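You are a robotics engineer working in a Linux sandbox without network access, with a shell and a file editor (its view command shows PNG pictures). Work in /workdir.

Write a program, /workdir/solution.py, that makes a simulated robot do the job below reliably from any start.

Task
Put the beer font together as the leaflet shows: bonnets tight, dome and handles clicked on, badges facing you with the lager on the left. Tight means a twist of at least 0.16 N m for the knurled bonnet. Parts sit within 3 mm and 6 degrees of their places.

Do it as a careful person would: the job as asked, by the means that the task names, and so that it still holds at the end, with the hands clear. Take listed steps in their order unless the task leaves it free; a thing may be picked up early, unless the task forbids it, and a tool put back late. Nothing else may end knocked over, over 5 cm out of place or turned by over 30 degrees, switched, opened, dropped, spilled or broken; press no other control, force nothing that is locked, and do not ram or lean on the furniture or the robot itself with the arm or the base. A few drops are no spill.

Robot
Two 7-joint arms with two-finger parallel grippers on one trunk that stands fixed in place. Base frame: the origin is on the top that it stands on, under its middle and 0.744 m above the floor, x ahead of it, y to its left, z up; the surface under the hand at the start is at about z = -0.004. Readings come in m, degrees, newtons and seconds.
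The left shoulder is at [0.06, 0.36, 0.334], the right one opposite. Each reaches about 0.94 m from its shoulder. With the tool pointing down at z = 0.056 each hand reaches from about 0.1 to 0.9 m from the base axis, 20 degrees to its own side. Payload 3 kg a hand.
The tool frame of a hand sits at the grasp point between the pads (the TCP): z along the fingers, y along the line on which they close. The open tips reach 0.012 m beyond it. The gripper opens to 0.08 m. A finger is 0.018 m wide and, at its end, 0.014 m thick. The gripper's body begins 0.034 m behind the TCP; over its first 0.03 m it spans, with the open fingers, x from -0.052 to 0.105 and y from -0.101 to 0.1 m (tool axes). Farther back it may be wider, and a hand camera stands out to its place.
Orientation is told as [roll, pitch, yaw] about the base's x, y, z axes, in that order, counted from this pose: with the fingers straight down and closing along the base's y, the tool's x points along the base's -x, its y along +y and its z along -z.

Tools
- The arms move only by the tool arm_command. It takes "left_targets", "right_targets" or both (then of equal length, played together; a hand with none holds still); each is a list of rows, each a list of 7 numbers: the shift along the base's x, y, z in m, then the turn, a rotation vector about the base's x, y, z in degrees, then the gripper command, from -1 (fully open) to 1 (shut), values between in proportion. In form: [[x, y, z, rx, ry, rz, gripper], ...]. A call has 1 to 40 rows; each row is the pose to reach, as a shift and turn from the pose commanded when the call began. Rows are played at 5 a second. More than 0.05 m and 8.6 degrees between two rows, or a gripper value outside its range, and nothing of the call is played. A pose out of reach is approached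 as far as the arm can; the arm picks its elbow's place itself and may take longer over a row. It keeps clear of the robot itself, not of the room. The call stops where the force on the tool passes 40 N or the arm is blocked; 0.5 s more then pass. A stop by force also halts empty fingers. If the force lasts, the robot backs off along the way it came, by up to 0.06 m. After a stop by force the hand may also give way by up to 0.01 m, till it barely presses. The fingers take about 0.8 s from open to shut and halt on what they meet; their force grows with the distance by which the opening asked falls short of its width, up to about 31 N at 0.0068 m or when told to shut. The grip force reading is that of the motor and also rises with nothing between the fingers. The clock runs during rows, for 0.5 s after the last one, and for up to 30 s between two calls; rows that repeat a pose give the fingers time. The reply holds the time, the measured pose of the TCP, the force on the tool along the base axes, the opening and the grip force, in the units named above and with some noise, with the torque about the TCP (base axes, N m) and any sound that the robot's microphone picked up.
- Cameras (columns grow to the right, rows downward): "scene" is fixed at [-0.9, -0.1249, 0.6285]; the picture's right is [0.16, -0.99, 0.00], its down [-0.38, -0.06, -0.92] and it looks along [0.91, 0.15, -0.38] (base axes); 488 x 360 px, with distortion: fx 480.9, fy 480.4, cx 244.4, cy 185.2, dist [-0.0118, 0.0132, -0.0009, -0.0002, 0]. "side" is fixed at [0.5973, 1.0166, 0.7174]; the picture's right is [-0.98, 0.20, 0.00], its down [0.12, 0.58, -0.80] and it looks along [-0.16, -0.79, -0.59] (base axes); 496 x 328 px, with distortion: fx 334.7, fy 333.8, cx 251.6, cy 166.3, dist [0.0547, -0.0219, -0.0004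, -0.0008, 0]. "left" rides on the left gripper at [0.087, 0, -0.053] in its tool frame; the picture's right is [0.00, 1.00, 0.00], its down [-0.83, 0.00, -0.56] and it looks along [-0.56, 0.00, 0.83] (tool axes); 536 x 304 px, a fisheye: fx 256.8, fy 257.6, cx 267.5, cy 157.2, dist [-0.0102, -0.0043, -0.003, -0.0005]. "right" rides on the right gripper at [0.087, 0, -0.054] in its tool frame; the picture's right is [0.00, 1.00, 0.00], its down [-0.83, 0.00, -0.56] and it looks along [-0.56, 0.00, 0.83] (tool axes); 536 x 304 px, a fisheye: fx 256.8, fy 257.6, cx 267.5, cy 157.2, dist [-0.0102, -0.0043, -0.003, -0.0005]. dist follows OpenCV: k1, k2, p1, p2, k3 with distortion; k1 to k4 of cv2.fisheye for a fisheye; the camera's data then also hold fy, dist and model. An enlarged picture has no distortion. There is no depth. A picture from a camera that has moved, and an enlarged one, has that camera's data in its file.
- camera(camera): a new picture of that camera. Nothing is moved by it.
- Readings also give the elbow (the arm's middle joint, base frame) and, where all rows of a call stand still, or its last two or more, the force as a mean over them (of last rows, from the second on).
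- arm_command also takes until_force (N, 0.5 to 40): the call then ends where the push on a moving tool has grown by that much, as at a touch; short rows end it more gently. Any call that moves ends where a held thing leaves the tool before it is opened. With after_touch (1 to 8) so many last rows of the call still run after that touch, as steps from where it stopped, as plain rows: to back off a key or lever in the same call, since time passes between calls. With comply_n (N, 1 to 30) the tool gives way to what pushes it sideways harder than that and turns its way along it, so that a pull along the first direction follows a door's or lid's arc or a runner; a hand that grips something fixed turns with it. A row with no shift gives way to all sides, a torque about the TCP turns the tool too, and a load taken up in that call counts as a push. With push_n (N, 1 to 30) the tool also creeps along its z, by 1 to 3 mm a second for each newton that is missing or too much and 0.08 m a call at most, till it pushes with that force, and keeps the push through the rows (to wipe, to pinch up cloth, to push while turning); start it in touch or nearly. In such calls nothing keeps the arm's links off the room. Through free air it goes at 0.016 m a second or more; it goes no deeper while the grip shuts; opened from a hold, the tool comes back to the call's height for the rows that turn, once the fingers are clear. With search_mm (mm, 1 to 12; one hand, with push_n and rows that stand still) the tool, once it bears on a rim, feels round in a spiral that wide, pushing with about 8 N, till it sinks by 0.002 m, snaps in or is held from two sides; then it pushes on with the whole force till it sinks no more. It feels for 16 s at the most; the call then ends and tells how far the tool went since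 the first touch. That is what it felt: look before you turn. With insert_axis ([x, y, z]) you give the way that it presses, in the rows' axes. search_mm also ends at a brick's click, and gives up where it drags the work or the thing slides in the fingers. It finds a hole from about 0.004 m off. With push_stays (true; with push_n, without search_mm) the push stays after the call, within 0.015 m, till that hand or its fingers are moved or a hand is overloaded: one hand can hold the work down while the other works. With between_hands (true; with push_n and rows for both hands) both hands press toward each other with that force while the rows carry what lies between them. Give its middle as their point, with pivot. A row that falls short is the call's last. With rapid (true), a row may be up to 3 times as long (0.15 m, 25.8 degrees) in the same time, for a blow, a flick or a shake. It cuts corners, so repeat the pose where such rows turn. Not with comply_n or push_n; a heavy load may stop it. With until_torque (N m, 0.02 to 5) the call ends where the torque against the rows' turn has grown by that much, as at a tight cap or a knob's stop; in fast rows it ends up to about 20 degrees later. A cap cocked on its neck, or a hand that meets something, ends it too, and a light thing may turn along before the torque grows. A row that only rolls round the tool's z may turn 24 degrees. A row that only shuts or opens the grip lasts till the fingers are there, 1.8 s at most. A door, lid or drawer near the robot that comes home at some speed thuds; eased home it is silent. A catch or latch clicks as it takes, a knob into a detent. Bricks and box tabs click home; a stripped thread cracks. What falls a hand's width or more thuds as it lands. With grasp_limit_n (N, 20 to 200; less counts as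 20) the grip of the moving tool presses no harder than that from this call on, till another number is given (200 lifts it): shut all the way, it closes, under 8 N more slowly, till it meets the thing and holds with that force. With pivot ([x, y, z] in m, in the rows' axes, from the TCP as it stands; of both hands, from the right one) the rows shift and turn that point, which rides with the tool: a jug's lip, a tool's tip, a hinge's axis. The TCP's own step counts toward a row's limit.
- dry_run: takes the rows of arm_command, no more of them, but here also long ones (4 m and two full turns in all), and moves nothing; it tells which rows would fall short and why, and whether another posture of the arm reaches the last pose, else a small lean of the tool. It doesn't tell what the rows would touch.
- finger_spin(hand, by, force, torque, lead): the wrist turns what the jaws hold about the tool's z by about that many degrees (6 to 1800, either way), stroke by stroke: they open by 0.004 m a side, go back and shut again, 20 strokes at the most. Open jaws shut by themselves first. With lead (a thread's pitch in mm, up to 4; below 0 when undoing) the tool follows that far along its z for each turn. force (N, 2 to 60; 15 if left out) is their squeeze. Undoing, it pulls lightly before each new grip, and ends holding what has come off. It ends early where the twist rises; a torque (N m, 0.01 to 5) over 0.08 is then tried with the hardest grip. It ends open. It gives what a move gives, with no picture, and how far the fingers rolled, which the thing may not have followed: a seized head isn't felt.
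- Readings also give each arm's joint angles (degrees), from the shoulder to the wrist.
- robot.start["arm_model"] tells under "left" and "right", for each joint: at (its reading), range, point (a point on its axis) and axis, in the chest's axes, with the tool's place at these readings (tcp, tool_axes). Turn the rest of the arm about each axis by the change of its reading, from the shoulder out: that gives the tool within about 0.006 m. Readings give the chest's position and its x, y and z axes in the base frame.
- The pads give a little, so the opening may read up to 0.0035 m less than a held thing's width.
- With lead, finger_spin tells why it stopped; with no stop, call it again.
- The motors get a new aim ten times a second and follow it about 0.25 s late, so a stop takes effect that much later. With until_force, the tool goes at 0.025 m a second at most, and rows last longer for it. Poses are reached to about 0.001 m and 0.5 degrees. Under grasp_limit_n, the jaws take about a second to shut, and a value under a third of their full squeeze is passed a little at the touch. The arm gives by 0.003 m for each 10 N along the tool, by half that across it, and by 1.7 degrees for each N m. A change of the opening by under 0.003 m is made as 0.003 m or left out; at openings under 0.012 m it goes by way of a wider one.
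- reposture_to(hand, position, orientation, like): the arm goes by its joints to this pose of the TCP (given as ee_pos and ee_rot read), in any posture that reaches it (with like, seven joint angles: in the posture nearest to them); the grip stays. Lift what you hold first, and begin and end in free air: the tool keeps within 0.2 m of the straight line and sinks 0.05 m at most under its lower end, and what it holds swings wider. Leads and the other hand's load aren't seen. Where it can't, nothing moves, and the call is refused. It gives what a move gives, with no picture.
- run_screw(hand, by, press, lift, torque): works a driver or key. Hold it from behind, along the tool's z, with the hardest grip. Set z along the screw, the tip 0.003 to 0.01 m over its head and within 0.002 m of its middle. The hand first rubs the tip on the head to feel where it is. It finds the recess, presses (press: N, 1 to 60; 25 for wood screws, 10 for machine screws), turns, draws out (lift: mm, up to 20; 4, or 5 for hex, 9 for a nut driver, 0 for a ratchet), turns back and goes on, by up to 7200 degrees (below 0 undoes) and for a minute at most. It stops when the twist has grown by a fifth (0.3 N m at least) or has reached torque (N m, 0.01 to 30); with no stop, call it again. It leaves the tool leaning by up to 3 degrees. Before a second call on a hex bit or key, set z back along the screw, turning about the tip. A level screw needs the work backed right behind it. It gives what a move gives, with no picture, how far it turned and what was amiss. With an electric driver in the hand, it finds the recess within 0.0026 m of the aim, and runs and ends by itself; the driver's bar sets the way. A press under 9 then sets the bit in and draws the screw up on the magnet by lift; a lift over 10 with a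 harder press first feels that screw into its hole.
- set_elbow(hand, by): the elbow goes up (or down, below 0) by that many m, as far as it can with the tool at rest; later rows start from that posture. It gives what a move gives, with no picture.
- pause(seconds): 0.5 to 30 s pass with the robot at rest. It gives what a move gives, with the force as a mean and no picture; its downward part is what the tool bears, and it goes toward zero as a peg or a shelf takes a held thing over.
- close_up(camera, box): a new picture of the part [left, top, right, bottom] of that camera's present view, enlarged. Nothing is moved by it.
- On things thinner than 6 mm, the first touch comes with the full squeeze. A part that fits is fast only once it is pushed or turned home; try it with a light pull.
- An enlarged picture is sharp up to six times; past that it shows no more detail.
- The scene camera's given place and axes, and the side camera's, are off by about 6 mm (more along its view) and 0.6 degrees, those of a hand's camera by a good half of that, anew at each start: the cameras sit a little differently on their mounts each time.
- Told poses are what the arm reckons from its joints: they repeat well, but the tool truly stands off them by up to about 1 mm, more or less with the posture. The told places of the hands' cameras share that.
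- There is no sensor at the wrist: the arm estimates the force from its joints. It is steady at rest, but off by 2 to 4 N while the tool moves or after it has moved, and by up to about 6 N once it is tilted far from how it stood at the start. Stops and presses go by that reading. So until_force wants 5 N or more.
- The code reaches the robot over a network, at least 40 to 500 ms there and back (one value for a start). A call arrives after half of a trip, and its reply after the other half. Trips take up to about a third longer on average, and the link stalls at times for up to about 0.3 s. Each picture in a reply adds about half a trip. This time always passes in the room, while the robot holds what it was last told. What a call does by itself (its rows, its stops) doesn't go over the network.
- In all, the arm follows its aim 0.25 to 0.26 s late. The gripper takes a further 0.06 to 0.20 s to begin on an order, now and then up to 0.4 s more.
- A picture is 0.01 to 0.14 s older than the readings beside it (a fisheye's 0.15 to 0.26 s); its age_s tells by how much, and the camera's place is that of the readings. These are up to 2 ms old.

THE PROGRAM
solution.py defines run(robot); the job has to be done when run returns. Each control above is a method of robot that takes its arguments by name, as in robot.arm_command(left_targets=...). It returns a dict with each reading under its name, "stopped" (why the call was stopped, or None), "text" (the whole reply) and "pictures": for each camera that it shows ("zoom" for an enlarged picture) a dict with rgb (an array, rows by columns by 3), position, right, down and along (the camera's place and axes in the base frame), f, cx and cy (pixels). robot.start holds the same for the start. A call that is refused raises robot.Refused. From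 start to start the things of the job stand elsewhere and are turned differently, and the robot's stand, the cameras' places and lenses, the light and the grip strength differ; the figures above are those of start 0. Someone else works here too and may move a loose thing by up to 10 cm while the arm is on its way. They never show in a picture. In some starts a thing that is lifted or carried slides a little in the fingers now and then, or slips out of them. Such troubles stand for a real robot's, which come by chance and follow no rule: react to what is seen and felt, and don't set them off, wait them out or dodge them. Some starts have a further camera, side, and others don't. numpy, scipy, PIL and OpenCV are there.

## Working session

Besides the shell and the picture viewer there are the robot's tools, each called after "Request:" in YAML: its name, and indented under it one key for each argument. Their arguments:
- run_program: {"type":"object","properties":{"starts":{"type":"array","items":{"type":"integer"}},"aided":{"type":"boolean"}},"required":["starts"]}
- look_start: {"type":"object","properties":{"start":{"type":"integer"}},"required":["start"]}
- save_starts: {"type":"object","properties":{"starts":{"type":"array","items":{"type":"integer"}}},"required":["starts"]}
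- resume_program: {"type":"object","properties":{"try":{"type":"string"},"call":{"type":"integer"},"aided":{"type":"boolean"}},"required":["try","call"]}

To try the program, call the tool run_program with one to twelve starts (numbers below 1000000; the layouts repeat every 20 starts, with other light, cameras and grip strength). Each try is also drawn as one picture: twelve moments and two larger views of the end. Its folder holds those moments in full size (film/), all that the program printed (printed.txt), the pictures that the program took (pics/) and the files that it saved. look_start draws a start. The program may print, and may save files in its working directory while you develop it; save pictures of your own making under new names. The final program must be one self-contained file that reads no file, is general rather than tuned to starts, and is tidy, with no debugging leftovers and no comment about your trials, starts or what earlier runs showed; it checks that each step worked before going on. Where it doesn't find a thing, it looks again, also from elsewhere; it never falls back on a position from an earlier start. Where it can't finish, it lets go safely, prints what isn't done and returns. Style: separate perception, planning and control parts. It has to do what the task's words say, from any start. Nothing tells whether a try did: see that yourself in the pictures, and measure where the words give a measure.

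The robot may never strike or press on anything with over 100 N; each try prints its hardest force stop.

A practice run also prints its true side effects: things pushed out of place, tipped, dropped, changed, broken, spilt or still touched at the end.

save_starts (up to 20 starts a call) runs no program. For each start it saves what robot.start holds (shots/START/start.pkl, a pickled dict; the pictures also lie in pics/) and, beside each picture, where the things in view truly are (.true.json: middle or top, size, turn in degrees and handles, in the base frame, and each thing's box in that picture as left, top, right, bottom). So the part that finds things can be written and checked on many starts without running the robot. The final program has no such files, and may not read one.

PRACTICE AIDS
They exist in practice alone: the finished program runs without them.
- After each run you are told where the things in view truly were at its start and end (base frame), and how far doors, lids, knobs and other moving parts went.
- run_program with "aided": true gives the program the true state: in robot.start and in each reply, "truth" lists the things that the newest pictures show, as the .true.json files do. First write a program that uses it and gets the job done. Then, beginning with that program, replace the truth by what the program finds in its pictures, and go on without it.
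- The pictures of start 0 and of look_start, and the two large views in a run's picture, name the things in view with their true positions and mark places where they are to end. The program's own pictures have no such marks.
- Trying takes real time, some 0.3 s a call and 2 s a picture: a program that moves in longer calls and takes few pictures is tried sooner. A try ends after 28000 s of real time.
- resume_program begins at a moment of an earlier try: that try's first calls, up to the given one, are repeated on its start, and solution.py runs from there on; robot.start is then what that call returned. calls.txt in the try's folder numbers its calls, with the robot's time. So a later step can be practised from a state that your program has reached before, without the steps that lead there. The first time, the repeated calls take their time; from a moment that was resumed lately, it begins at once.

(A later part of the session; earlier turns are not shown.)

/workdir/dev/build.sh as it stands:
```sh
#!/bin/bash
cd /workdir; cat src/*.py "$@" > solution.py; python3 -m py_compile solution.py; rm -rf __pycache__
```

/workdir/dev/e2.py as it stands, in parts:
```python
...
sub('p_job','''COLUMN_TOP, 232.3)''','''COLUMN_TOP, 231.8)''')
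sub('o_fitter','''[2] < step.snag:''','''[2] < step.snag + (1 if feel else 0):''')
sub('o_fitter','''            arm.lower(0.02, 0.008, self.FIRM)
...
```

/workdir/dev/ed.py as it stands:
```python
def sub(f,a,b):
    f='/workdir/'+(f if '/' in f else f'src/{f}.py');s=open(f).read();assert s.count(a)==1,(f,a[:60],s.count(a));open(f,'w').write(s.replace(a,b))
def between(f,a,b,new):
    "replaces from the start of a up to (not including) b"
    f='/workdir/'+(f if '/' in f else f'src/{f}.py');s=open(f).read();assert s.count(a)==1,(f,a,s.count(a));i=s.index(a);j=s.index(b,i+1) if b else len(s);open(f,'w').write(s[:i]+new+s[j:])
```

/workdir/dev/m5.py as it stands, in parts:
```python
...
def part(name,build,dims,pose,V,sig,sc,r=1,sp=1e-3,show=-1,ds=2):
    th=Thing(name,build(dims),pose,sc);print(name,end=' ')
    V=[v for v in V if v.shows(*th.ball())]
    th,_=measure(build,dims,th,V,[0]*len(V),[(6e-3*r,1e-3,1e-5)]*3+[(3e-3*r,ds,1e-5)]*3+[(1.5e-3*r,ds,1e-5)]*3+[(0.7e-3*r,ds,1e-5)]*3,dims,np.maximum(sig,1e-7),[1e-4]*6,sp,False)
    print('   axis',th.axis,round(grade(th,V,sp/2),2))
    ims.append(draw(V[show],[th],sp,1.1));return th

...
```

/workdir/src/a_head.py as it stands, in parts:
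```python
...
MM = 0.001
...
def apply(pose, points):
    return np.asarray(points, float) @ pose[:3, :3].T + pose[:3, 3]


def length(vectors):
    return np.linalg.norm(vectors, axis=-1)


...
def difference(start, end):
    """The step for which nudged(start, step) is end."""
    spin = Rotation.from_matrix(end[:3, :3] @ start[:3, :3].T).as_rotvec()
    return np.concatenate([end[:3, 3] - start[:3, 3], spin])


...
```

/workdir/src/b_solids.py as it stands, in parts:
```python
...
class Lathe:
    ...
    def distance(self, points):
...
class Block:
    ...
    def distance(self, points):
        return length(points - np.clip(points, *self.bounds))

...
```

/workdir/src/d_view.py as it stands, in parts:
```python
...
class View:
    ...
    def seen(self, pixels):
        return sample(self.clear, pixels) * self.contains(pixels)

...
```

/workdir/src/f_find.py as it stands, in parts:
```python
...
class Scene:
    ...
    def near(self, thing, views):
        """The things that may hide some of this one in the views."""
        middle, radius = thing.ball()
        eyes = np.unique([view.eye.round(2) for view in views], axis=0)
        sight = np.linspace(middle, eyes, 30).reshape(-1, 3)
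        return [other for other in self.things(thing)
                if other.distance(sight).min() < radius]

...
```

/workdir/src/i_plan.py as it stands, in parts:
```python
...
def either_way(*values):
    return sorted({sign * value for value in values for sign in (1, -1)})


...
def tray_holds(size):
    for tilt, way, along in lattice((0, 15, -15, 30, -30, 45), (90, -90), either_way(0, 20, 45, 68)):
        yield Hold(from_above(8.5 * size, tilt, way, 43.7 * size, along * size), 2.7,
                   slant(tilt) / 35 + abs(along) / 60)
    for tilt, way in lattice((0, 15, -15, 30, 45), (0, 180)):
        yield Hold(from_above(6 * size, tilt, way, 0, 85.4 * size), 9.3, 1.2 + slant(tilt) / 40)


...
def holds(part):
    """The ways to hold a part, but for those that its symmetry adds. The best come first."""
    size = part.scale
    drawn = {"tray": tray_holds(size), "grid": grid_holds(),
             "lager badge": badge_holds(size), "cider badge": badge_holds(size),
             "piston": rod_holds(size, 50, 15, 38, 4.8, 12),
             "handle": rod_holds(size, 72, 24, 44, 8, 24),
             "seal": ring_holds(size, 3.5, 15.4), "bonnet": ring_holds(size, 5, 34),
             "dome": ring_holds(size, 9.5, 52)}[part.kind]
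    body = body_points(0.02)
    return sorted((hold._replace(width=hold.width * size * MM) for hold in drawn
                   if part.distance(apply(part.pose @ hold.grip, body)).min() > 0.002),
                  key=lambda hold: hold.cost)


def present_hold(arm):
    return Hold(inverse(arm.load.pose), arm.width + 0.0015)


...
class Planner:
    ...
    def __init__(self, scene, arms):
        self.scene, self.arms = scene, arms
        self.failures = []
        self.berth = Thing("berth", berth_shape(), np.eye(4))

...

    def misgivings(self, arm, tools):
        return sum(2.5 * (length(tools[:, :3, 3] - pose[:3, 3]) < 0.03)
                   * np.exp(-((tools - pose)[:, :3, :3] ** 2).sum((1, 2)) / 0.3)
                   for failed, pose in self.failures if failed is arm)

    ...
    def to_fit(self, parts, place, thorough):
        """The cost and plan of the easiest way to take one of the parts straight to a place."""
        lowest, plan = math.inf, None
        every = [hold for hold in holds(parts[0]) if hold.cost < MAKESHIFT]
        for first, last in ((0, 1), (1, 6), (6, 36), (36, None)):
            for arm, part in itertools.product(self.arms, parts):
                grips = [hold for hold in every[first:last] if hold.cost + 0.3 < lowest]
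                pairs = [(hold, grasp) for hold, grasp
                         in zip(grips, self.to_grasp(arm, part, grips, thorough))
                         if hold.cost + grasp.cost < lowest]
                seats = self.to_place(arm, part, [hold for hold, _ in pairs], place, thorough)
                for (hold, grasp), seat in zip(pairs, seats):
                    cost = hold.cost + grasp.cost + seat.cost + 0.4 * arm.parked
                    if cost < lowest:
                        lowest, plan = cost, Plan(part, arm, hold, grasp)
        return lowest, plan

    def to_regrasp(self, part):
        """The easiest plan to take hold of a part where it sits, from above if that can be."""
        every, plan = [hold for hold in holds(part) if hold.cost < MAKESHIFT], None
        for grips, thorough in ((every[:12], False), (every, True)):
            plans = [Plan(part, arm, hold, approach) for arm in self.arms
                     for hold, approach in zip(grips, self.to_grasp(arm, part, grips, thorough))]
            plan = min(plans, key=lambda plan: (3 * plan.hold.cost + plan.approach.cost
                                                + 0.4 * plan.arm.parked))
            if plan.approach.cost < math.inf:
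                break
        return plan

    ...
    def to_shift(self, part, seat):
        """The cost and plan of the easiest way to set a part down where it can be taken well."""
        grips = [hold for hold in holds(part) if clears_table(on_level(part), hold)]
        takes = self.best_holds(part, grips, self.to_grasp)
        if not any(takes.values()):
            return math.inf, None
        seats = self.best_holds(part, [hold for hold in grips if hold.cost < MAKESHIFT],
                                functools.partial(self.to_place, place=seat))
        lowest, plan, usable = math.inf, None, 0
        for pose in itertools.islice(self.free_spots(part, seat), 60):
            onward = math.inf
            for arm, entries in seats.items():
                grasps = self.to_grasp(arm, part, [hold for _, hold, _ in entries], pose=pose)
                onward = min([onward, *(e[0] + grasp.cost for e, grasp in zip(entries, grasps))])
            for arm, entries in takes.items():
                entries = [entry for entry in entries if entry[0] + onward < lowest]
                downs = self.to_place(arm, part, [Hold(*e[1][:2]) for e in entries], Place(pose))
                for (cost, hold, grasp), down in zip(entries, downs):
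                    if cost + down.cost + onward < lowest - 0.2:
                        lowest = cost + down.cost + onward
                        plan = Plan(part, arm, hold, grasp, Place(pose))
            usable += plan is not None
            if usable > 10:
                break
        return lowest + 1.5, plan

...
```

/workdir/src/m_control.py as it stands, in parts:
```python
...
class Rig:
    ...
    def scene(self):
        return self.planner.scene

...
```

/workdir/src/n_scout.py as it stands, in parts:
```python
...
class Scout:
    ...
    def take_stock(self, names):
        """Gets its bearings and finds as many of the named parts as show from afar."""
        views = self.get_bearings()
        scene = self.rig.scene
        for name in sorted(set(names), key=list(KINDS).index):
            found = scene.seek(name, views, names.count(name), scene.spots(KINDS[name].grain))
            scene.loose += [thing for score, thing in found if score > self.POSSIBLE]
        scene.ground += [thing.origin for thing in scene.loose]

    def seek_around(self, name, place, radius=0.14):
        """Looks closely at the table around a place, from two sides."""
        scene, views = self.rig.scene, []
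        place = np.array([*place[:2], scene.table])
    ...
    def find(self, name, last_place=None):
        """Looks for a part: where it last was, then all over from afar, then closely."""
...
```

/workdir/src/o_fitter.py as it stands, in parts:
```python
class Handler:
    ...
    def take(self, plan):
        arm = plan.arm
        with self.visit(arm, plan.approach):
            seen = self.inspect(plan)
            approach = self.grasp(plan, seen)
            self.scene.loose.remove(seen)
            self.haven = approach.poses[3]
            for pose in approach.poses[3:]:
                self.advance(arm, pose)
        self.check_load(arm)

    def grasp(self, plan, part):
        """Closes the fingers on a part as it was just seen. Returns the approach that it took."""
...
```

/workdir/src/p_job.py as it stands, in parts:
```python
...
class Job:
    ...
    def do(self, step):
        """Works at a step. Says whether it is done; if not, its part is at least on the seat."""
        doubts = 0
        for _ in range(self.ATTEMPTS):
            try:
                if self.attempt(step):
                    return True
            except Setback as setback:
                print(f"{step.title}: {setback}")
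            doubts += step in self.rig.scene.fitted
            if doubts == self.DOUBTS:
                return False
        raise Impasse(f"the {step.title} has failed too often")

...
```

```bash
cd /workdir/dev; export OMP_NUM_THREADS=1; cat > e1.py <<'E'
from ed import *
sub('i_plan','either_way(0, 20, 45, 68)','either_way(0, 20, 45, 60)')
sub('i_plan','''    """The ways to hold a part, but for those that its symmetry adds. The best come first."""''','''    """The ways to hold a part, but for those that its symmetry adds."""''')
between('i_plan','    return sorted((hold._replace(width','\n\ndef present_hold','''    return [hold._replace(width=hold.width * size * MM) for hold in drawn
            if part.distance(apply(part.pose @ hold.grip, body)).min() > 0.002]
''')
sub('i_plan','''        self.failures = []
''','''        self.failures, self.failed_holds = [], []
''')
sub('i_plan','''    def misgivings(self, arm, tools):''','''    def holds_on(self, part):
        """The holds on a part, the best first. Those like one that has failed cost more."""
        def doubt(hold):
            return sum(length(difference(failed.grip, hold.grip) * np.repeat([1, 0.03], 3)) < 0.005
                       for kind, failed in self.failed_holds if kind == part.kind)

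        return sorted((hold._replace(cost=hold.cost + 0.6 * doubt(hold)) for hold in holds(part)),
                      key=lambda hold: hold.cost)

    def misgivings(self, arm, tools):''')
sub('i_plan','for hold in holds(parts[0]) if','for hold in self.holds_on(parts[0]) if')
sub('i_plan','every, plan = [hold for hold in holds(part) if','every, plan = [hold for hold in self.holds_on(part) if')
sub('i_plan','grips = [hold for hold in holds(part) if','grips = [hold for hold in self.holds_on(part) if')
sub('o_fitter','''            approach = self.grasp(plan, seen)
''','''            try:
                approach = self.grasp(plan, seen)
            except Obstruction:
                self.planner.failed_holds.append((seen.kind, plan.hold))
                raise
''')
sub('n_scout','''        """Gets its bearings and finds as many of the named parts as show from afar."""''','''        """Gets its bearings and finds the named parts, from afar or else from near."""''')
sub('n_scout','''        scene.ground += [thing.origin for thing in scene.loose]
''','''        scene.ground += [thing.origin for thing in scene.loose]
        for name in names:
            if sum(part.kind == name for part in scene.loose) < names.count(name):
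                self.find(name)
''')
sub('p_job','''            doubts += step in self.rig.scene.fitted
''','''            doubts = doubts + 1 if step in self.rig.scene.fitted else 0
''')
E
python e1.py; cd ..; dev/build.sh dev/dbg.py; cat src/m_control.py; cat dev/dbg.py dev/ev.sh
```

```text
# ======================================================================================
# Control
# ======================================================================================

class Setback(Exception):
    """Something did not work; the step may be tried again."""


class Obstruction(Setback):
    """An arm did not get where it was to go; it had better try another way."""


class Refusal(Obstruction):
    """The robot has turned a call down, and nothing has moved."""


class Impasse(Exception):
    """The job cannot go on."""


def trouble(stopped):
    """What it means that a move through free air was stopped for this reason."""
    return (Setback if "left the tool" in stopped else Obstruction)(stopped)


class Arm:
    """Moves one arm and its fingers. Both arms share the newest readings.

    Aim and opening are what it was last told. The pose of its load is kept in the tool frame.
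    """

    def __init__(self, robot, side, readings):
        self.robot, self.side, self.readings = robot, side, readings
        self.kinematics = Kinematics(side, robot.start)
        self.aim, self.opening = self.pose, WIDEST
        self.load, self.source, self.heard = None, None, ""
        self.resting, self.parked = True, False
        self.camera = Camera(self, robot.start["pictures"][side])

    def reading(self, name):
        return np.array(self.readings[f"{self.side}_{name}"], float)

    @property
    def pose(self):
        pose = shift(self.reading("ee_pos"))
        pose[:3, :3] = Rotation.from_euler("xyz", self.reading("ee_rot"), degrees=True).as_matrix()
        return pose @ DOWNWARD

    @property
    def posture(self):
        return self.reading("joint angles")

    @property
    def width(self):
        return float(self.reading("width"))

    @property
    def held(self):
        """The load, where it is in the room."""
        return self.load.at(self.pose @ self.load.pose)

    def obstacle(self, posture=PARKED):
        """This arm, in a posture, as the other one has to see it."""
        kinematics = self.kinematics
        frames = kinematics.frames(posture)
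        hand = apply(frames[0, -1],
                     np.array([(0, 0, -20), (0, 65, -75), (0, -65, -75), (70, 0, -75)]) * MM)
        return Balls(np.vstack([kinematics.balls(frames)[0], hand]),
                     np.concatenate([kinematics.radii, [0.06] * len(hand)]) + 0.024)

    def call(self, name, **arguments):
        try:
            reply = getattr(self.robot, name)(**arguments)
        except self.robot.Refused as refusal:
            raise Refusal(refusal) from refusal
        self.readings.update(reply)
        self.resting = name == "pause"
        self.heard += str(reply.get("heard", ""))
        if reply["stopped"] or "hand" in arguments or "push_n" in arguments:
            self.aim = self.pose
        return reply["stopped"]

    def rest(self, seconds=0.5):
        self.call("pause", seconds=seconds)

    def play(self, steps, **options):
        """Plays steps from the aim as rows. Returns why that was stopped, or None."""
        grip = np.clip(1 - 2 * self.opening / WIDEST, -1, 1)
        rows = [[*step[:3], *np.degrees(step[3:]), grip] for step in steps]
        self.aim = nudged(self.aim, steps[-1])
        return self.call("arm_command", **{f"{self.side}_targets": np.array(rows).tolist()},
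                         **options)

    def push(self, goal, speed, force=None):
        """Moves the tool straight toward a pose, until it is there or meets that force."""
        step = difference(self.aim, goal)
        count = min(math.ceil(max(length(step[:3]) / (speed * 0.2), length(step[3:]) / 0.1, 1)), 40)
        return self.play([step * (k + 1) / count for k in range(count)],
                         **({"until_force": force} if force else {}))

    def lower(self, distance, speed, force=None):
        return self.push(shift(-distance * UP) @ self.aim, speed, force)

    def miss(self, goal):
        return length(difference(self.pose, goal) * np.repeat([1, 0.05], 3))

    def move(self, goal, speed=0.06, force=None, within=0.002):
        """Moves the tool straight to a pose, through what should be free air."""
        for again in (False, True):
            if self.miss(goal) < (0.002 if again else within):
                return
            if again:
                self.aim = self.pose
            stopped = self.push(goal, speed, force)
            if stopped:
                raise trouble(stopped)
        if self.miss(goal) > 0.004:
            raise Obstruction(f"the {self.side} arm falls short")

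    def set_opening(self, opening, **options):
        self.opening = opening
        if self.play(np.zeros((3, 6)), **options):
            self.play(np.zeros((3, 6)))

    def travel(self, space, goal):
        """Goes round the obstacles to a posture.

        A move that the robot turns down is tried in stages, by other routes, then as plain rows.
        """
        failed = []
        for _ in range(10):
            other = 0 < len(failed) < 4 and space.route(self.posture, goal, failed)
            route = other or space.route(self.posture, goal) or space.detour(self.posture, goal)
            if not route:
                break
            for posture in route:
                made = (self.reposture(posture)
                        or all(map(self.reposture, np.linspace(self.posture, posture, 5)[1:]))
                        or (failed and not other and self.glide(space, posture)))
                astray = self.kinematics.apart(self.posture, posture) > 0.03
                if not made or (astray and posture is not route[-1]):
                    failed.append(np.concatenate([self.posture, posture]))
                    break
            else:
                return
        raise Obstruction(f"the {self.side} arm finds no way")

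    def glide(self, space, posture):
        """Takes the tool by rows along the way that it would go by the joints."""
        count = int(np.abs(posture - self.posture).sum() / 3.5) + 2
        poses = self.kinematics.tool(np.linspace(self.posture, posture, count)[1:])
        for stretch in np.array_split(poses, count // 16 + 1):
            if space.follow(stretch[None], self.posture[None])[1][0] == math.inf:
                return False
            stopped = self.play([difference(self.aim, pose) for pose in stretch])
            if stopped:
                raise trouble(stopped)
            if self.miss(stretch[-1]) > 0.006:
                self.push(self.pose, 0.1)
                return False
        return True

    def reposture(self, posture):
        pose = self.kinematics.tool(posture)[0] @ DOWNWARD
        angles = Rotation.from_matrix(pose[:3, :3]).as_euler("xyz", degrees=True)
        try:
            stopped = self.call("reposture_to", hand=self.side, position=pose[:3, 3].tolist(),
                                orientation=angles.tolist(), like=posture.tolist())
        except Refusal:
            return False
        if stopped:
            raise trouble(stopped)
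        return True


class Camera:
    """The camera on a hand. Its correction says how it truly sits on its mount."""

    def __init__(self, arm, picture):
        self.arm = arm
        self.correction = np.eye(4)
        self.focal = np.array([picture["f"], picture["fy"]])
        self.centre = np.array([picture["cx"], picture["cy"]])
        self.size = np.array(picture["rgb"].shape[1::-1])
        self.mount = inverse(arm.pose) @ View(picture, self, arm.pose, arm.width).told

    def enlarge(self, box):
        arm = self.arm
        if not arm.resting:
            arm.rest()
        reply = arm.robot.close_up(camera=arm.side, box=[float(value) for value in box])
        return View(reply["pictures"]["zoom"], self, arm.pose, arm.width)

    def view_of(self, middle, radius):
        """An enlarged picture of a ball in the room."""
        local = apply(inverse(self.arm.pose @ self.mount @ self.correction), middle)
        aside = math.atan2(length(local[:2]), local[2])
        pixel = np.clip(self.centre + self.focal * aside * unit(local[:2]), 0, self.size)
        half = np.clip(self.focal[0] * math.atan(radius / length(local)), 25, 150)
        return self.enlarge([*np.maximum(pixel - half, 0), *np.minimum(pixel + half, self.size)])

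    def views_of(self, balls):
        return [self.view_of(middle, radius) for middle, radius in balls]

    def overview(self):
        """Most of what the camera sees, in three enlarged pictures."""
        return [self.enlarge(np.reshape(box * self.size, -1)) for box in
                np.array([[(0.3, 0), (0.7, 0.74)], [(0.11, 0.07), (0.37, 0.74)],
                          [(0.63, 0.07), (0.89, 0.74)]])]

    def views_of_pads(self):
        arm = self.arm
        views = [self.view_of(apply(arm.pose, (0.006, side * (arm.width / 2 + 0.006), 0.003)), 0.02)
                 for side in (1, -1)]
        for view in views:
            view.hand = []
        return views


class Rig:
    """Both arms. One works at a time, while the other is parked."""

    def __init__(self, robot):
        readings = dict(robot.start)
        self.arms = [Arm(robot, side, readings) for side in SIDES]
        self.planner = Planner(UnknownScene(), self.arms)

    @property
    def scene(self):
        return self.planner.scene

    def nearest_first(self):
        return sorted(self.arms, key=lambda arm: arm.parked)

    def go(self, arm, posture):
        for other in self.arms:
            if other is not arm:
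                self.park(other)
        arm.parked = False
        arm.travel(self.planner.space(arm, load=arm.load), posture)

    def park(self, arm):
        if not arm.parked:
            others = [other.obstacle(other.posture) for other in self.arms if other is not arm]
            arm.travel(Space(arm.kinematics, self.planner.obstacles() + others, self.scene.table,
                             arm.width, arm.load), PARKED)
            arm.parked = True



import pickle, time, os
np.set_printoptions(suppress=True,linewidth=200,precision=2)
class Spy:
    "logs every call; keeps the pictures' data"
    def __init__(s,robot):
        s.r=robot;s.start=robot.start;s.Refused=robot.Refused;s.n=0;s.f=open('log.txt','w');s.t0=time.time();s.truth=[];s.k=0;s.setbacks=0;s.dump=open('fits.pkl','wb');s.views=open('views.pkl','wb')
    def log(s,*a):
        print(*a,file=s.f,flush=True)
    def __getattr__(s,name):
        def call(**kw):
            side=kw.get('hand') or kw.get('camera') or ('left' if 'left_targets' in kw else 'right' if 'right_targets' in kw else s.__dict__.get('side','left'))
            s.side=side
            brief=' '.join(f'{k}={v}' if not k.endswith('targets') else f'{len(v)}x{np.round(np.array(v[-1][:3])*1e3,1).tolist()}' for k,v in kw.items() if k not in('hand','camera','position','orientation','like','box','seconds'))
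            try: o=getattr(s.r,name)(**kw)
            except s.Refused as e:
                s.log('REFUSED',name,side,np.round(kw.get('like',[])),np.round(kw.get('position',[]),3),e);raise
            s.n+=1
            if s.n>1100: raise SystemExit
            if 'time' in o:
                std=('stopped','text','time','pictures','truth','chest position','chest axes')
                extra={k:v for k,v in o.items() if k not in std and not k.startswith(('left_','right_')) and 'joints allow' not in k and not k.startswith(('stopped in','stops so far','the hardest')) and 'fingers rolled' not in k}
                s.log(f"  #{s.n} t{o['time']:.0f}/{time.time()-s.t0:.0f}",name[:5],side[0],brief,np.round(np.array(o[side+'_ee_pos'])*1e3,1).tolist(),'F',o[side+'_force'],'w',round(o[side+'_width']*1e3,1),o[side+'_gripper_force'],np.round(o[side+'_joint angles']).astype(int).tolist() if name=='reposture_to' else '','LIKE '+str(np.round(kw['like'])) if 'like' in kw and np.abs(np.array(kw['like'])-o[side+'_joint angles']).max()>8 else '','M',o[side+'_moment'],'R',o[side+'_ee_rot'],'STOP '+o['stopped'][11:].replace(' hand): the force on the tool changed by as much as was asked',' uf)').replace('; the commanded pose now lies on the row\'s line, as far along as the tool got','') if o['stopped'] else '','EXTRA '+str(extra) if extra else '')
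                if name=='finger_spin' or o['stopped'] or 'search_mm' in kw: print(s.n,o['text'],file=open('texts.txt','a'))
            if o.get('truth'): s.truth=o['truth'];print(s.n,o['truth'],file=open('truth.txt','a'))
            return o
        return call
def pack(v):
    return dict(n=v.n,f=v.focal,cx=v.centre[0],cy=v.centre[1],told=v.told,side=v.camera.arm.side,corr=v.camera.correction.copy(),cast=getattr(v.camera,'cast',None),hand=(v.tool,v.opening),more=v.hand)
def _tile(v,th,others,size=300):
    k=size/max(v.rgb.shape[:2]);im=cv2.resize((255*(v.rgb[...,::-1]/255.)**0.75).astype(np.uint8),None,fx=k,fy=k,interpolation=cv2.INTER_AREA)
    P,_=v.outline(th,v.pixel_size(th.ball()[0])*9,others)
    for u,w in (v.project(P)+.5)*k-.5: cv2.circle(im,(int(u*16),int(w*16)),8,(0,255,0),-1,cv2.LINE_AA,4)
    return im[::-1,::-1]
def _install(S):
    import sys
    G=globals();depth=[0]
    e0=Camera.enlarge
    def enlarge(self,box):
        v=e0(self,box);v.n=S.n;pickle.dump((S.n,cv2.imencode('.jpg',v.rgb,[cv2.IMWRITE_JPEG_QUALITY,95])[1],pack(v)),S.views);S.views.flush();return v
    Camera.enlarge=enlarge
    def wrapfit(name,oi):
        f0=G[name]
        def f(*a,**k):
            depth[0]+=1
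            try: r=f0(*a,**k)
            finally: depth[0]-=1
            g,V=a[:2]
            if depth[0]==0 and 0<len(V)<=4 and g.kind!='pads':
                th=r[1] if isinstance(r,tuple) else r;oth=a[oi] if len(a)>oi else k.get('others',());S.k+=1
                R=V[-1].tool[:3,:3];who=sys._getframe(1).f_code.co_name
                c=g.drawn(g.ball()[0]) if g.kind!='font' else g.drawn(V[-1].tool[:3,3])
                S.log(f'FIT{S.k} {who} {g.kind} tool-d',(th.point(c)-g.point(c))@R*1e3,np.degrees(difference(g.pose,th.pose)[3:]@R),f's{th.scale/g.scale:.3f} g{grade(g,V,.0004,oth):.2f}>{grade(th,V,.0004,oth):.2f}',f'm{r[0]:.2f}' if isinstance(r,tuple) else '')
                cv2.imwrite(f'f{S.k}.jpg',np.hstack([_tile(v,th,oth) for v in V]))
                pickle.dump((S.k,who,g,th,[pack(v) for v in V],list(oth)),S.dump);S.dump.flush()
            return r
        G[name]=f
    wrapfit('fit',4);wrapfit('settle',4)
    for n,i in (('find_in_hand',9),('find_seated',2),('find_from_near',2)):
        if n in G: wrapfit(n,i)
    s0=Scene.seek
    def seek(self,name,views,*a,**k):
        t=time.time();depth[0]+=1
        try: r=s0(self,name,views,*a,**k)
        finally: depth[0]-=1
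        S.log('SEEK',name,len(views),[(round(float(m),2),(th.ball()[0]*1e3).round().tolist(),round(float(th.axis[2]),2)) for m,th in r],f'{time.time()-t:.0f}s')
        pickle.dump(([pack(v) for v in views],self),open(f'seek{S.n}_{name[:4]}.pkl','wb'));return r
    Scene.seek=seek
    c0=Planner.choose
    def choose(self,parts,step,*a,**k):
        t=time.time();pickle.dump((self.scene,step),open(f'scene{S.n}.pkl','wb'));r=c0(self,parts,step,*a,**k)
        S.log(f'CHOOSE @{S.n}',step.title,r and (r[1].side,'tilt',round(angle_between(r[2].grip[:3,2],-UP)*np.sign(r[2].grip[2,0]+1e-9)),round(float(r[2].cost),2),round(float(r[3].cost),2),round(float(r[3].opening),3)),f'{time.time()-t:.0f}s');return r
    Planner.choose=choose
    def after(cls,name,fn):
        f0=getattr(cls,name)
        def f(self,*a,**k):
            r=f0(self,*a,**k);fn(r,self,*a);return r
        setattr(cls,name,f)
    def true(kind,near):
        c=[x for x in S.truth if kind in x['name']]
        return min(c,key=lambda x:length(x['centre']-near)) if c else None
    def cmp(th):
        m=th.point(th.drawn(th.corners()).min(0)/2+th.drawn(th.corners()).max(0)/2);x=true(th.kind,m)
        return '' if not x else f"true-belief {((x['centre']-m)*1e3).round(1)} tilt {x.get('tilt',0)}/{angle_between(th.axis,UP):.0f}"
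    after(Fitter,'enter',lambda r,self,arm,step,font,seat:S.log('ENTER',step.title,r,font.drawn(arm.held.origin)-step.seat,cmp(arm.held)))
    after(Fitter,'fasten',lambda r,self,arm,step,*a:S.log('FASTEN',step.title,r))
    after(Handler,'check_load',lambda r,self,arm:S.log('LOAD',cmp(arm.held)))
    after(Fitter,'seen_on_seat',lambda r,self,step,font,views:S.log('SEEN',step.title,r and (step.is_home(font,r),font.drawn(r.origin)-step.seat,cmp(r))))
    after(Planner,'to_regrasp',lambda r,self,part:S.log('MEND',part.kind,r.arm.side,r.hold.cost,r.approach.cost))
    after(Planner,'to_shift',lambda r,self,part,seat:S.log('SHIFT',part.kind,r[0],r[1] and (r[1].arm.side,r[1].hold.cost,r[1].stopover.pose[:3,3].round(3))))
    i0=Setback.__init__
    def init(self,*a):
        i0(self,*a)
        if not isinstance(self,Refusal): S.log('SETBACK',*a);S.setbacks+=1
        if S.setbacks>G.get('MAX_SETBACKS',9): raise SystemExit
    Setback.__init__=init
    for c in list(G.values()):
        if isinstance(c,type) and c.__module__==Job.__module__ and c.__name__!='Job':
            c.__module__='__main__';setattr(sys.modules['__main__'],c.__name__,c)
    d0=Job.do
    def do(self,step):
        pickle.dump((self.rig.scene,[(a.camera.correction,a.camera.cast,a.parked,a.opening,a.load) for a in self.rig.arms],step.title,S.start0),open(f'state{S.n}.pkl','wb'))
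        S.log(f'STEP @{S.n}',step.title)
        if step.title==G.get('STOP_AT'): raise SystemExit
        return d0(self,step)
    Job.do=do
    if 'RESUME' in G:
        scene,arms,title,S.start=pickle.loads(G['RESUME'])
        def prepare(self):
            self.rig.planner.scene=scene;self.fitter=Fitter(self.rig)
            scene.font.solids=font_shape();scene.stand.solids=stand_shape()
            for t in scene.loose+list(scene.fitted.values()): t.solids=KINDS[t.kind].solids
            for a,x in zip(self.rig.arms,arms): a.camera.correction,a.camera.cast,a.parked,a.opening,a.load=x
            self.steps[:]=self.steps[[s.title for s in self.steps].index(title):];self.rig.arms[0].rest()
        Job.prepare=prepare
    S.start0={k:v for k,v in S.start.items() if k!='truth'}
    S.start0['pictures']={k:dict(p,rgb=np.zeros((*p['rgb'].shape[:2],0),np.uint8)) for k,p in S.start['pictures'].items()}
_run=run
def run(robot):
    S=Spy(robot);_install(S)
    try: _run(S)
    except SystemExit: pass
#!/bin/bash
# short list of events: plans, troubles, weak fits, verdicts
for r in "$@"; do echo "== $r"; W=${W:-150} /workdir/dev/lg.sh $r | awk '/^FIT/{m=$NF; if(m~/^m/ && substr(m,2)+0<0.33) print; next} /^LOAD/{next} /^FASTEN.*True/{next} /^SEEK .* 32 /{next} /^SEEK.* \[\] /{next} /LIKE/&&!/STOP/{next} /finge .*STOP/{next} /until_torque.*STOP/{next} /EXTRA \{.heard/{next} {print}' | sed -E "s/'//g; s/ tilt [0-9]\/[0-9]//; s/\(\[/[/; s/\]\)/]/; s/ ,/,/g"; done
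```

Request:
run_program:
  starts: [20,22,23,24]
  aided: true

```text
start 20: the program ran to its end; ended at 727 s after 359 calls; force stops 1, the hardest at 40 N; side effects: none; picture: runs/034_start20/film.png
truly, at the start (base frame, m): steel drip tray middle [0.437, 0.467, 0.008], turned 157.0 degrees; black drip grid middle [-0.059, 0.15, 0.006], turned -170.0 degrees; red seat seal middle [0.198, 0.075, 0.0], turned 0.0 degrees; white piston middle [0.336, -0.084, 0.021], turned -158.0 degrees; yellow lager badge middle [0.135, -0.001, 0.035], turned -139.0 degrees; red seat seal middle [0.379, 0.264, 0.0], turned 91.0 degrees; white piston middle [0.122, -0.078, 0.031], turned 108.0 degrees; green cider badge middle [0.059, -0.066, 0.035], turned -139.0 degrees; knurled bonnet middle [0.473, 0.035, 0.003], turned -125.0 degrees; black tap handle middle [0.212, -0.089, 0.013], turned 16.0 degrees; knurled bonnet middle [0.547, 0.021, 0.003], turned -35.0 degrees; black tap handle middle [0.149, -0.197, 0.008], turned 105.0 degrees; copper dome cap middle [0.602, 0.298, 0.01], turned 168.0 degrees; pillar candle middle [0.637, -0.354, 0.172], turned 41.0 degrees; pillar candle middle [0.539, -0.439, 0.164], turned 41.0 degrees
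truly, at the end (base frame, m): steel drip tray middle [0.269, 0.18, 0.014], turned -139.0 degrees; black drip grid middle [-0.059, 0.151, 0.006], turned -167.0 degrees; red seat seal middle [0.198, 0.075, 0.0], turned 0.0 degrees; white piston middle [0.336, -0.084, 0.021], turned -158.0 degrees; yellow lager badge middle [0.135, -0.001, 0.035], turned -139.0 degrees; red seat seal middle [0.379, 0.264, 0.0], turned 91.0 degrees; white piston middle [0.122, -0.078, 0.031], turned 108.0 degrees; green cider badge middle [0.059, -0.066, 0.035], turned -139.0 degrees; knurled bonnet middle [0.473, 0.035, 0.003], turned -125.0 degrees; black tap handle middle [0.212, -0.089, 0.013], turned 16.0 degrees; knurled bonnet middle [0.547, 0.021, 0.003], turned -35.0 degrees; black tap handle middle [0.149, -0.197, 0.008], turned 105.0 degrees; copper dome cap middle [0.602, 0.298, 0.01], turned 168.0 degrees; lighter button middle [0.25, -1.057, 0.151], slid to -0.0 (shut 0.0, open 0.003); gas lighter middle [0.27, -1.039, 0.132], turned 41.0 degrees
truly, parts that move: lighter button slides from 0 (shut) to 3 (open) mm: -0 at the start, -0 to -0 on the way, -0 at the end
drip tray: done
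drip grid: the left arm finds no way
drip grid: the left arm finds no way
drip grid: the left arm finds no way
drip grid: the left arm finds no way
drip grid: the left arm finds no way
drip grid: the left arm finds no way
drip grid: stopped in row 4 (left hand): the held thing left the tool; the commanded pose is now the measured one
drip grid: the left arm finds no way

start 22: the program ran to its end; ended at 1130 s after 549 calls; force stops 0; side effects: none; picture: runs/034_start22/film.png
truly, at the start (base frame, m): steel drip tray middle [0.254, 0.193, 0.006], turned 29.0 degrees; black drip grid middle [0.077, -0.166, 0.004], turned -147.0 degrees; red seat seal middle [0.249, -0.138, -0.002], turned -51.0 degrees; white piston middle [0.494, -0.423, 0.02], turned -18.0 degrees; yellow lager badge middle [0.332, -0.225, 0.035], turned -97.0 degrees; red seat seal middle [0.151, -0.051, -0.002], turned 80.0 degrees; white piston middle [0.38, -0.462, 0.02], turned -117.0 degrees; green cider badge middle [0.319, -0.331, 0.035], turned -97.0 degrees; knurled bonnet middle [0.407, 0.155, 0.002], turned 32.0 degrees; black tap handle middle [0.381, -0.204, 0.017], turned 97.0 degrees; knurled bonnet middle [0.416, 0.246, 0.002], turned 171.0 degrees; black tap handle middle [0.458, -0.262, 0.011], turned -56.0 degrees; copper dome cap middle [0.395, 0.364, 0.009], turned -143.0 degrees; font leaflet middle [0.623, 0.321, 0.125], turned -98.0 degrees
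truly, at the end (base frame, m): steel drip tray middle [0.308, -0.004, 0.013], turned -97.0 degrees; black drip grid middle [0.308, -0.004, 0.029], turned -97.0 degrees; red seat seal middle [0.331, -0.074, 0.198], turned 72.0 degrees; white piston middle [0.347, 0.059, 0.23], turned 94.0 degrees; yellow lager badge middle [0.427, 0.049, 0.252], turned -97.0 degrees; red seat seal middle [0.347, 0.058, 0.198], turned -144.0 degrees; white piston middle [0.332, -0.074, 0.23], turned -41.0 degrees; green cider badge middle [0.411, -0.084, 0.252], turned -97.0 degrees; knurled bonnet middle [0.331, -0.074, 0.219], turned 166.0 degrees; black tap handle middle [0.332, -0.074, 0.277], turned -44.0 degrees; knurled bonnet middle [0.347, 0.059, 0.219], turned 66.0 degrees; black tap handle middle [0.347, 0.059, 0.277], turned -165.0 degrees; copper dome cap middle [0.419, -0.017, 0.253], turned 91.0 degrees
drip tray: done
drip grid: done
left seal: done
left piston: done
left bonnet: done
right seal: done
right piston: done
right bonnet: done
dome: done
lager badge: done
cider badge: done
left handle: done
right handle: done
The font is put together.

start 23: the program ran to its end; ended at 1172 s after 640 calls; force stops 0; side effects: none; picture: runs/034_start23/film.png
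truly, at the start (base frame, m): steel drip tray middle [0.407, 0.444, 0.007], turned -85.0 degrees; black drip grid middle [0.208, -0.219, 0.004], turned 64.0 degrees; red seat seal middle [0.513, 0.38, -0.001], turned -108.0 degrees; white piston middle [0.542, -0.129, 0.02], turned -25.0 degrees; yellow lager badge middle [0.347, -0.077, 0.035], turned -94.0 degrees; red seat seal middle [0.17, 0.443, -0.001], turned -108.0 degrees; white piston middle [0.474, -0.277, 0.02], turned 170.0 degrees; green cider badge middle [0.339, -0.183, 0.035], turned -94.0 degrees; knurled bonnet middle [0.56, 0.106, 0.002], turned 68.0 degrees; black tap handle middle [0.497, -0.031, 0.006], turned -48.0 degrees; knurled bonnet middle [0.407, 0.289, 0.002], turned 44.0 degrees; black tap handle middle [0.469, -0.14, 0.012], turned -63.0 degrees; copper dome cap middle [0.298, 0.295, 0.009], turned -71.0 degrees; font leaflet middle [0.654, 0.486, 0.126], turned -94.0 degrees
truly, at the end (base frame, m): steel drip tray middle [0.313, 0.143, 0.013], turned 86.0 degrees; black drip grid middle [0.312, 0.143, 0.029], turned 86.0 degrees; red seat seal middle [0.35, 0.207, 0.197], turned -3.0 degrees; white piston middle [0.349, 0.207, 0.229], turned 132.0 degrees; yellow lager badge middle [0.429, 0.202, 0.25], turned -94.0 degrees; red seat seal middle [0.339, 0.074, 0.197], turned 28.0 degrees; white piston middle [0.34, 0.074, 0.229], turned 76.0 degrees; green cider badge middle [0.419, 0.069, 0.25], turned -94.0 degrees; knurled bonnet middle [0.349, 0.207, 0.218], turned 137.0 degrees; black tap handle middle [0.34, 0.074, 0.275], turned -111.0 degrees; knurled bonnet middle [0.339, 0.075, 0.218], turned 23.0 degrees; black tap handle middle [0.349, 0.207, 0.275], turned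 -42.0 degrees; copper dome cap middle [0.424, 0.135, 0.251], turned 177.0 degrees
drip tray: done
drip grid: the grid is not where it was
drip grid: done
left seal: done
left piston: done
left bonnet: done
right seal: done
right piston: done
right bonnet: done
dome: done
lager badge: done
cider badge: done
left handle: done
right handle: done
The font is put together.

start 24: the program ran to its end; ended at 1836 s after 1101 calls; force stops 0; side effects: none; picture: runs/034_start24/film.png
truly, at the start (base frame, m): steel drip tray middle [0.144, 0.19, 0.001], turned 92.0 degrees; black drip grid middle [0.157, -0.225, -0.001], turned 0.0 degrees; red seat seal middle [0.137, 0.005, -0.006], turned 86.0 degrees; white piston middle [0.513, -0.027, 0.014], turned -157.0 degrees; yellow lager badge middle [0.303, -0.187, 0.027], turned -96.0 degrees; red seat seal middle [0.341, 0.299, -0.006], turned 44.0 degrees; white piston middle [0.445, -0.032, 0.014], turned -147.0 degrees; green cider badge middle [0.294, -0.28, 0.027], turned -96.0 degrees; knurled bonnet middle [0.534, 0.025, -0.003], turned 91.0 degrees; black tap handle middle [0.256, 0.018, 0.007], turned -3.0 degrees; knurled bonnet middle [0.402, 0.328, -0.003], turned -90.0 degrees; black tap handle middle [0.432, -0.183, 0.001], turned -20.0 degrees; copper dome cap middle [0.388, 0.214, 0.003], turned -32.0 degrees; font leaflet middle [0.627, 0.302, 0.123], turned -99.0 degrees
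truly, at the end (base frame, m): steel drip tray middle [0.276, 0.04, 0.007], turned -96.0 degrees; black drip grid middle [0.276, 0.039, 0.021], turned 84.0 degrees; white piston middle [0.31, 0.095, 0.196], turned -162.0 degrees; yellow lager badge middle [0.418, -0.044, -0.002], turned -52.0 degrees; red seat seal middle [0.309, 0.095, 0.169], turned -141.0 degrees; white piston middle [0.298, -0.021, 0.196], turned 157.0 degrees; green cider badge middle [0.294, -0.28, 0.027], turned -96.0 degrees; knurled bonnet middle [0.298, -0.021, 0.187], turned -45.0 degrees; black tap handle middle [0.121, -0.085, 0.001], turned 63.0 degrees; knurled bonnet middle [0.31, 0.095, 0.187], turned 163.0 degrees; black tap handle middle [0.432, -0.183, 0.001], turned -20.0 degrees; copper dome cap middle [0.374, 0.03, 0.216], turned 43.0 degrees; font leaflet middle [0.627, 0.302, 0.123], turned -99.0 degrees
drip tray: done
drip grid: done
left seal: done
left piston: done
left bonnet: done
right seal: done
right piston: done
right bonnet: done
dome: done
lager badge: stopped (left hand): the held thing left the tool; the commanded pose is now the measured one
lager badge: the lager badge is out of reach where it seems to be
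lager badge: the lager badge is out of reach where it seems to be
lager badge: the lager badge is out of reach where it seems to be
lager badge: the lager badge is out of reach where it seems to be
lager badge: the lager badge is out of reach where it seems to be
lager badge: the lager badge is not where it was
```

```bash
cd /workdir/dev; cat lg.sh; F='^ENTER.*True\|^SEEN.*True'; ./ev.sh 034_start20 | grep -v "$F" | cut -c1-230| awk '!/^REFUSED/ || c++<6' | head -60; ./ev.sh 034_start23 034_start22| grep -v "$F\|^CHOOSE\|^STEP" | head -30;  ./ev.sh 034_start24 | grep -v "$F" | sed -n '/STEP.*lager/,$p' | head -40
```

```text
#!/bin/bash
# usage: lg.sh RUN [lo hi] : events only, or all calls between two call numbers
d=$(ls -d /workdir/runs/*$1* | tail -1)
if [ -z "$2" ]; then grep -E "^[A-Z]|EXTRA|LIKE|STOP" $d/log.txt | grep -vE "^STEP|STOP.* uf\)" ; else awk -v lo=$2 -v hi=$3 '/^  #/{n=substr($1,2)+0} n>=lo&&n<=hi' $d/log.txt | grep -v " pause "; fi | sed -E 's/^ +//; s/ +/ /g; s/, /,/g; s/\[ /[/g; s/ \]/]/g; s/t[0-9]+\/[0-9]+ //; s/arm_c //; s/until_force/uf/; s/tool-d //; s/true-belief /T/; s/find_//; s/np.float64//g; s/np.(True|False)_/\1/g; s/array//g' | if [ -z "$M" ]; then sed -E 's/M \[[^]]*\] R \[[^]]*\]//'; else cat; fi | cut -c1-${W:-210}
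== 034_start20
CHOOSE @66 drip tray (left,tilt,45,2.29,0.33,0.017) 16s
SHIFT grid 13.56667715269359 (left,(1.6),[0.46,0.42,-0.])
CHOOSE @106 drip grid (left,tilt,40,1.6,1.17,0.03) 14s
SETBACK the left arm finds no way
SHIFT grid 14.285651088141964 (left,(1.6),[0.34,0.42,-0.])
CHOOSE @137 drip grid (left,tilt,40,1.6,1.19,0.03) 14s
SETBACK the left arm finds no way
SHIFT grid 13.980677574806837 (left,(1.6),[0.43,0.39,-0.])
CHOOSE @164 drip grid (left,tilt,40,1.6,1.18,0.03) 14s
SETBACK the left arm finds no way
SHIFT grid 14.315903736600012 (left,(0.4),[0.43,0.39,-0.])
CHOOSE @191 drip grid (left,tilt,10,0.4,2.59,0.03) 13s
SETBACK the left arm finds no way
SHIFT grid 13.523696519874866 (left,(0.4),[0.46,0.42,-0.])
CHOOSE @220 drip grid (left,tilt,10,0.4,2.45,0.03) 14s
SETBACK the left arm finds no way
SHIFT grid 14.602027819762439 (left,(0.4),[0.46,0.42,-0.])
CHOOSE @248 drip grid (left,tilt,10,0.4,2.64,0.03) 15s
SETBACK the left arm finds no way
SHIFT grid 14.403023905439197 (left,(1.6),[0.43,0.39,-0.])
CHOOSE @275 drip grid (left,tilt,40,1.6,1.15,0.03) 15s
#289 l 4x[-0.1,0.1,35.0] [-62.1,151.4,50.4] F [-1.0,-0.4,-2.1] w 0.0 33.3  STOP row 4 (left hand): the held thing left the tool; the commanded pose is
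SETBACK stopped in row 4 (left hand): the held thing left the tool; the commanded pose is now the measured one
SETBACK the grid has slipped out of the fingers
SEEK grid 8 [(0.5,[-59.0,151.0,5.0],1.0)] 4s
SHIFT grid 13.917082735317221 (left,(1.6),[0.37,0.42,-0.])
CHOOSE @305 drip grid (left,tilt,40,1.6,1.02,0.03) 14s
SETBACK the left arm finds no way
#329 l 12x[0.0,0.0,-34.9] uf=7 [-62.9,151.3,15.2] F [-1.6,0.3,-1.8] w 15.0 44.6  STOP row 12 (left hand): the force on the tool passed its limit at 40
SHIFT grid 14.368785959550397 (left,(1.6),[0.37,0.42,-0.])
CHOOSE @332 drip grid (left,tilt,40,1.6,1.05,0.03) 16s
SETBACK the left arm finds no way
== 034_start23
#99 l 3x[0.0,0.0,0.0] push_n=10 search_mm=4 insert_axis=[0,0,-1] [258.6,80.4,24.8] F [5.2,-6.3,6.9] w 3.2 36.2  EXTRA {the left tool went since the f
ENTER drip tray False [-0.38 -0.16 27.31] T[1.4 -1.3 -0.8]
FIT7 inspect grid [0.38 -0.04 -0.49] [0.18 -0.09 0.12] s1.000 g0.20>0.25 m-0.03
SETBACK the grid is not where it was
SEEK grid 8 [(0.57,[211.0,-124.0,3.0],1.0)] 2s
FIT17 seen_on_seat seal [5.07 0.14 1.09] [1.91 0.37 -0.01] s1.000 g-0.01>0.18 m0.18
FIT21 check_load piston [0.25 -0.08 0.11] [-0.14 -0.86 -0.] s1.008 g0.34>0.39 m0.28
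FASTEN left bonnet False
SEEN left bonnet (False,[-0.01,-0.21,3.13],T[-0.1 0.2 1.2])
MEND bonnet right 0.0 1.6605070966256603
SEEN left bonnet (False,[0.33,0.22,3.08],T[-1. -0.1 1.6])
#296 finge r by=1800 force=15 torque=0.3 lead=1.5 [349.2,206.4,224.0] F [-1.5,1.1,-0.1] w 55.0 0.0  EXTRA {strokes: 6}
SHIFT seal 17.3039255195569 (left,6.0,[0.46,0.54,-0.01])
FIT37 check_load seal [-0.24 -0.4 0.03] [0.02 0.06 0.] s0.987 g0.25>0.41 m0.30
FIT38 seen_on_seat seal [0.17 0.07 -0.69] [-0.51 1. -0.01] s1.000 g0.06>0.08 m0.08
FASTEN right bonnet False
SEEN right bonnet (False,[-0.03,-0.,3.22],T[0.6 -0.3 0.8])
MEND bonnet left 0.0 1.989098655886028
SEEN right bonnet (False,[-0.54,0.36,3.13],T[1.2 0. 1.6])
#446 finge l by=1800 force=15 torque=0.3 lead=1.5 [339.3,74.7,224.5] F [-1.5,-0.3,0.3] w 54.1 0.0  EXTRA {strokes: 6}
REFUSED reposture_to left [-11. -2. -34. 134. -161. -6. -147.] [0.43 0.68 0.24] it found no way there; nothing moved
REFUSED reposture_to left [25. -13. -1. 134. -34. 56. -40.] [0.54 0.22 0.35] it found no way there; nothing moved
== 034_start22
#141 l 3x[0.0,0.0,0.0] push_n=10 search_mm=4 insert_axis=[0,0,-1] [307.6,-3.1,37.3] F [-1.3,3.0,0.5] w 16.6 25.0  STOP row 3 (left hand): it sank and 
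FIT14 check_load seal [-0.31 -0.05 -0.11] [-0.04 -0.3 -0.] s0.984 g0.17>0.44 m0.32
FIT15 seen_on_seat seal [5.06 0.38 0.79] [2.85 -1.34 0.04] s1.000 g0.08>0.18 m0.18
#245 finge r by=1800 force=15 torque=0.3 lead=1.5 [346.0,59.1,229.9] F [1.1,0.4,-0.2] w 54.2 0.0  EXTRA {strokes: 6}
FIT30 seen_on_seat seal [4.89 -0.09 1.11] [-1.77 -1.03 0.] s1.000 g0.05>0.19 m0.19
REFUSED reposture_to left [-11. -32. 38. 143. 22. 64. -97.] [0.41 0.15 0.34] it found no way there; nothing moved
```

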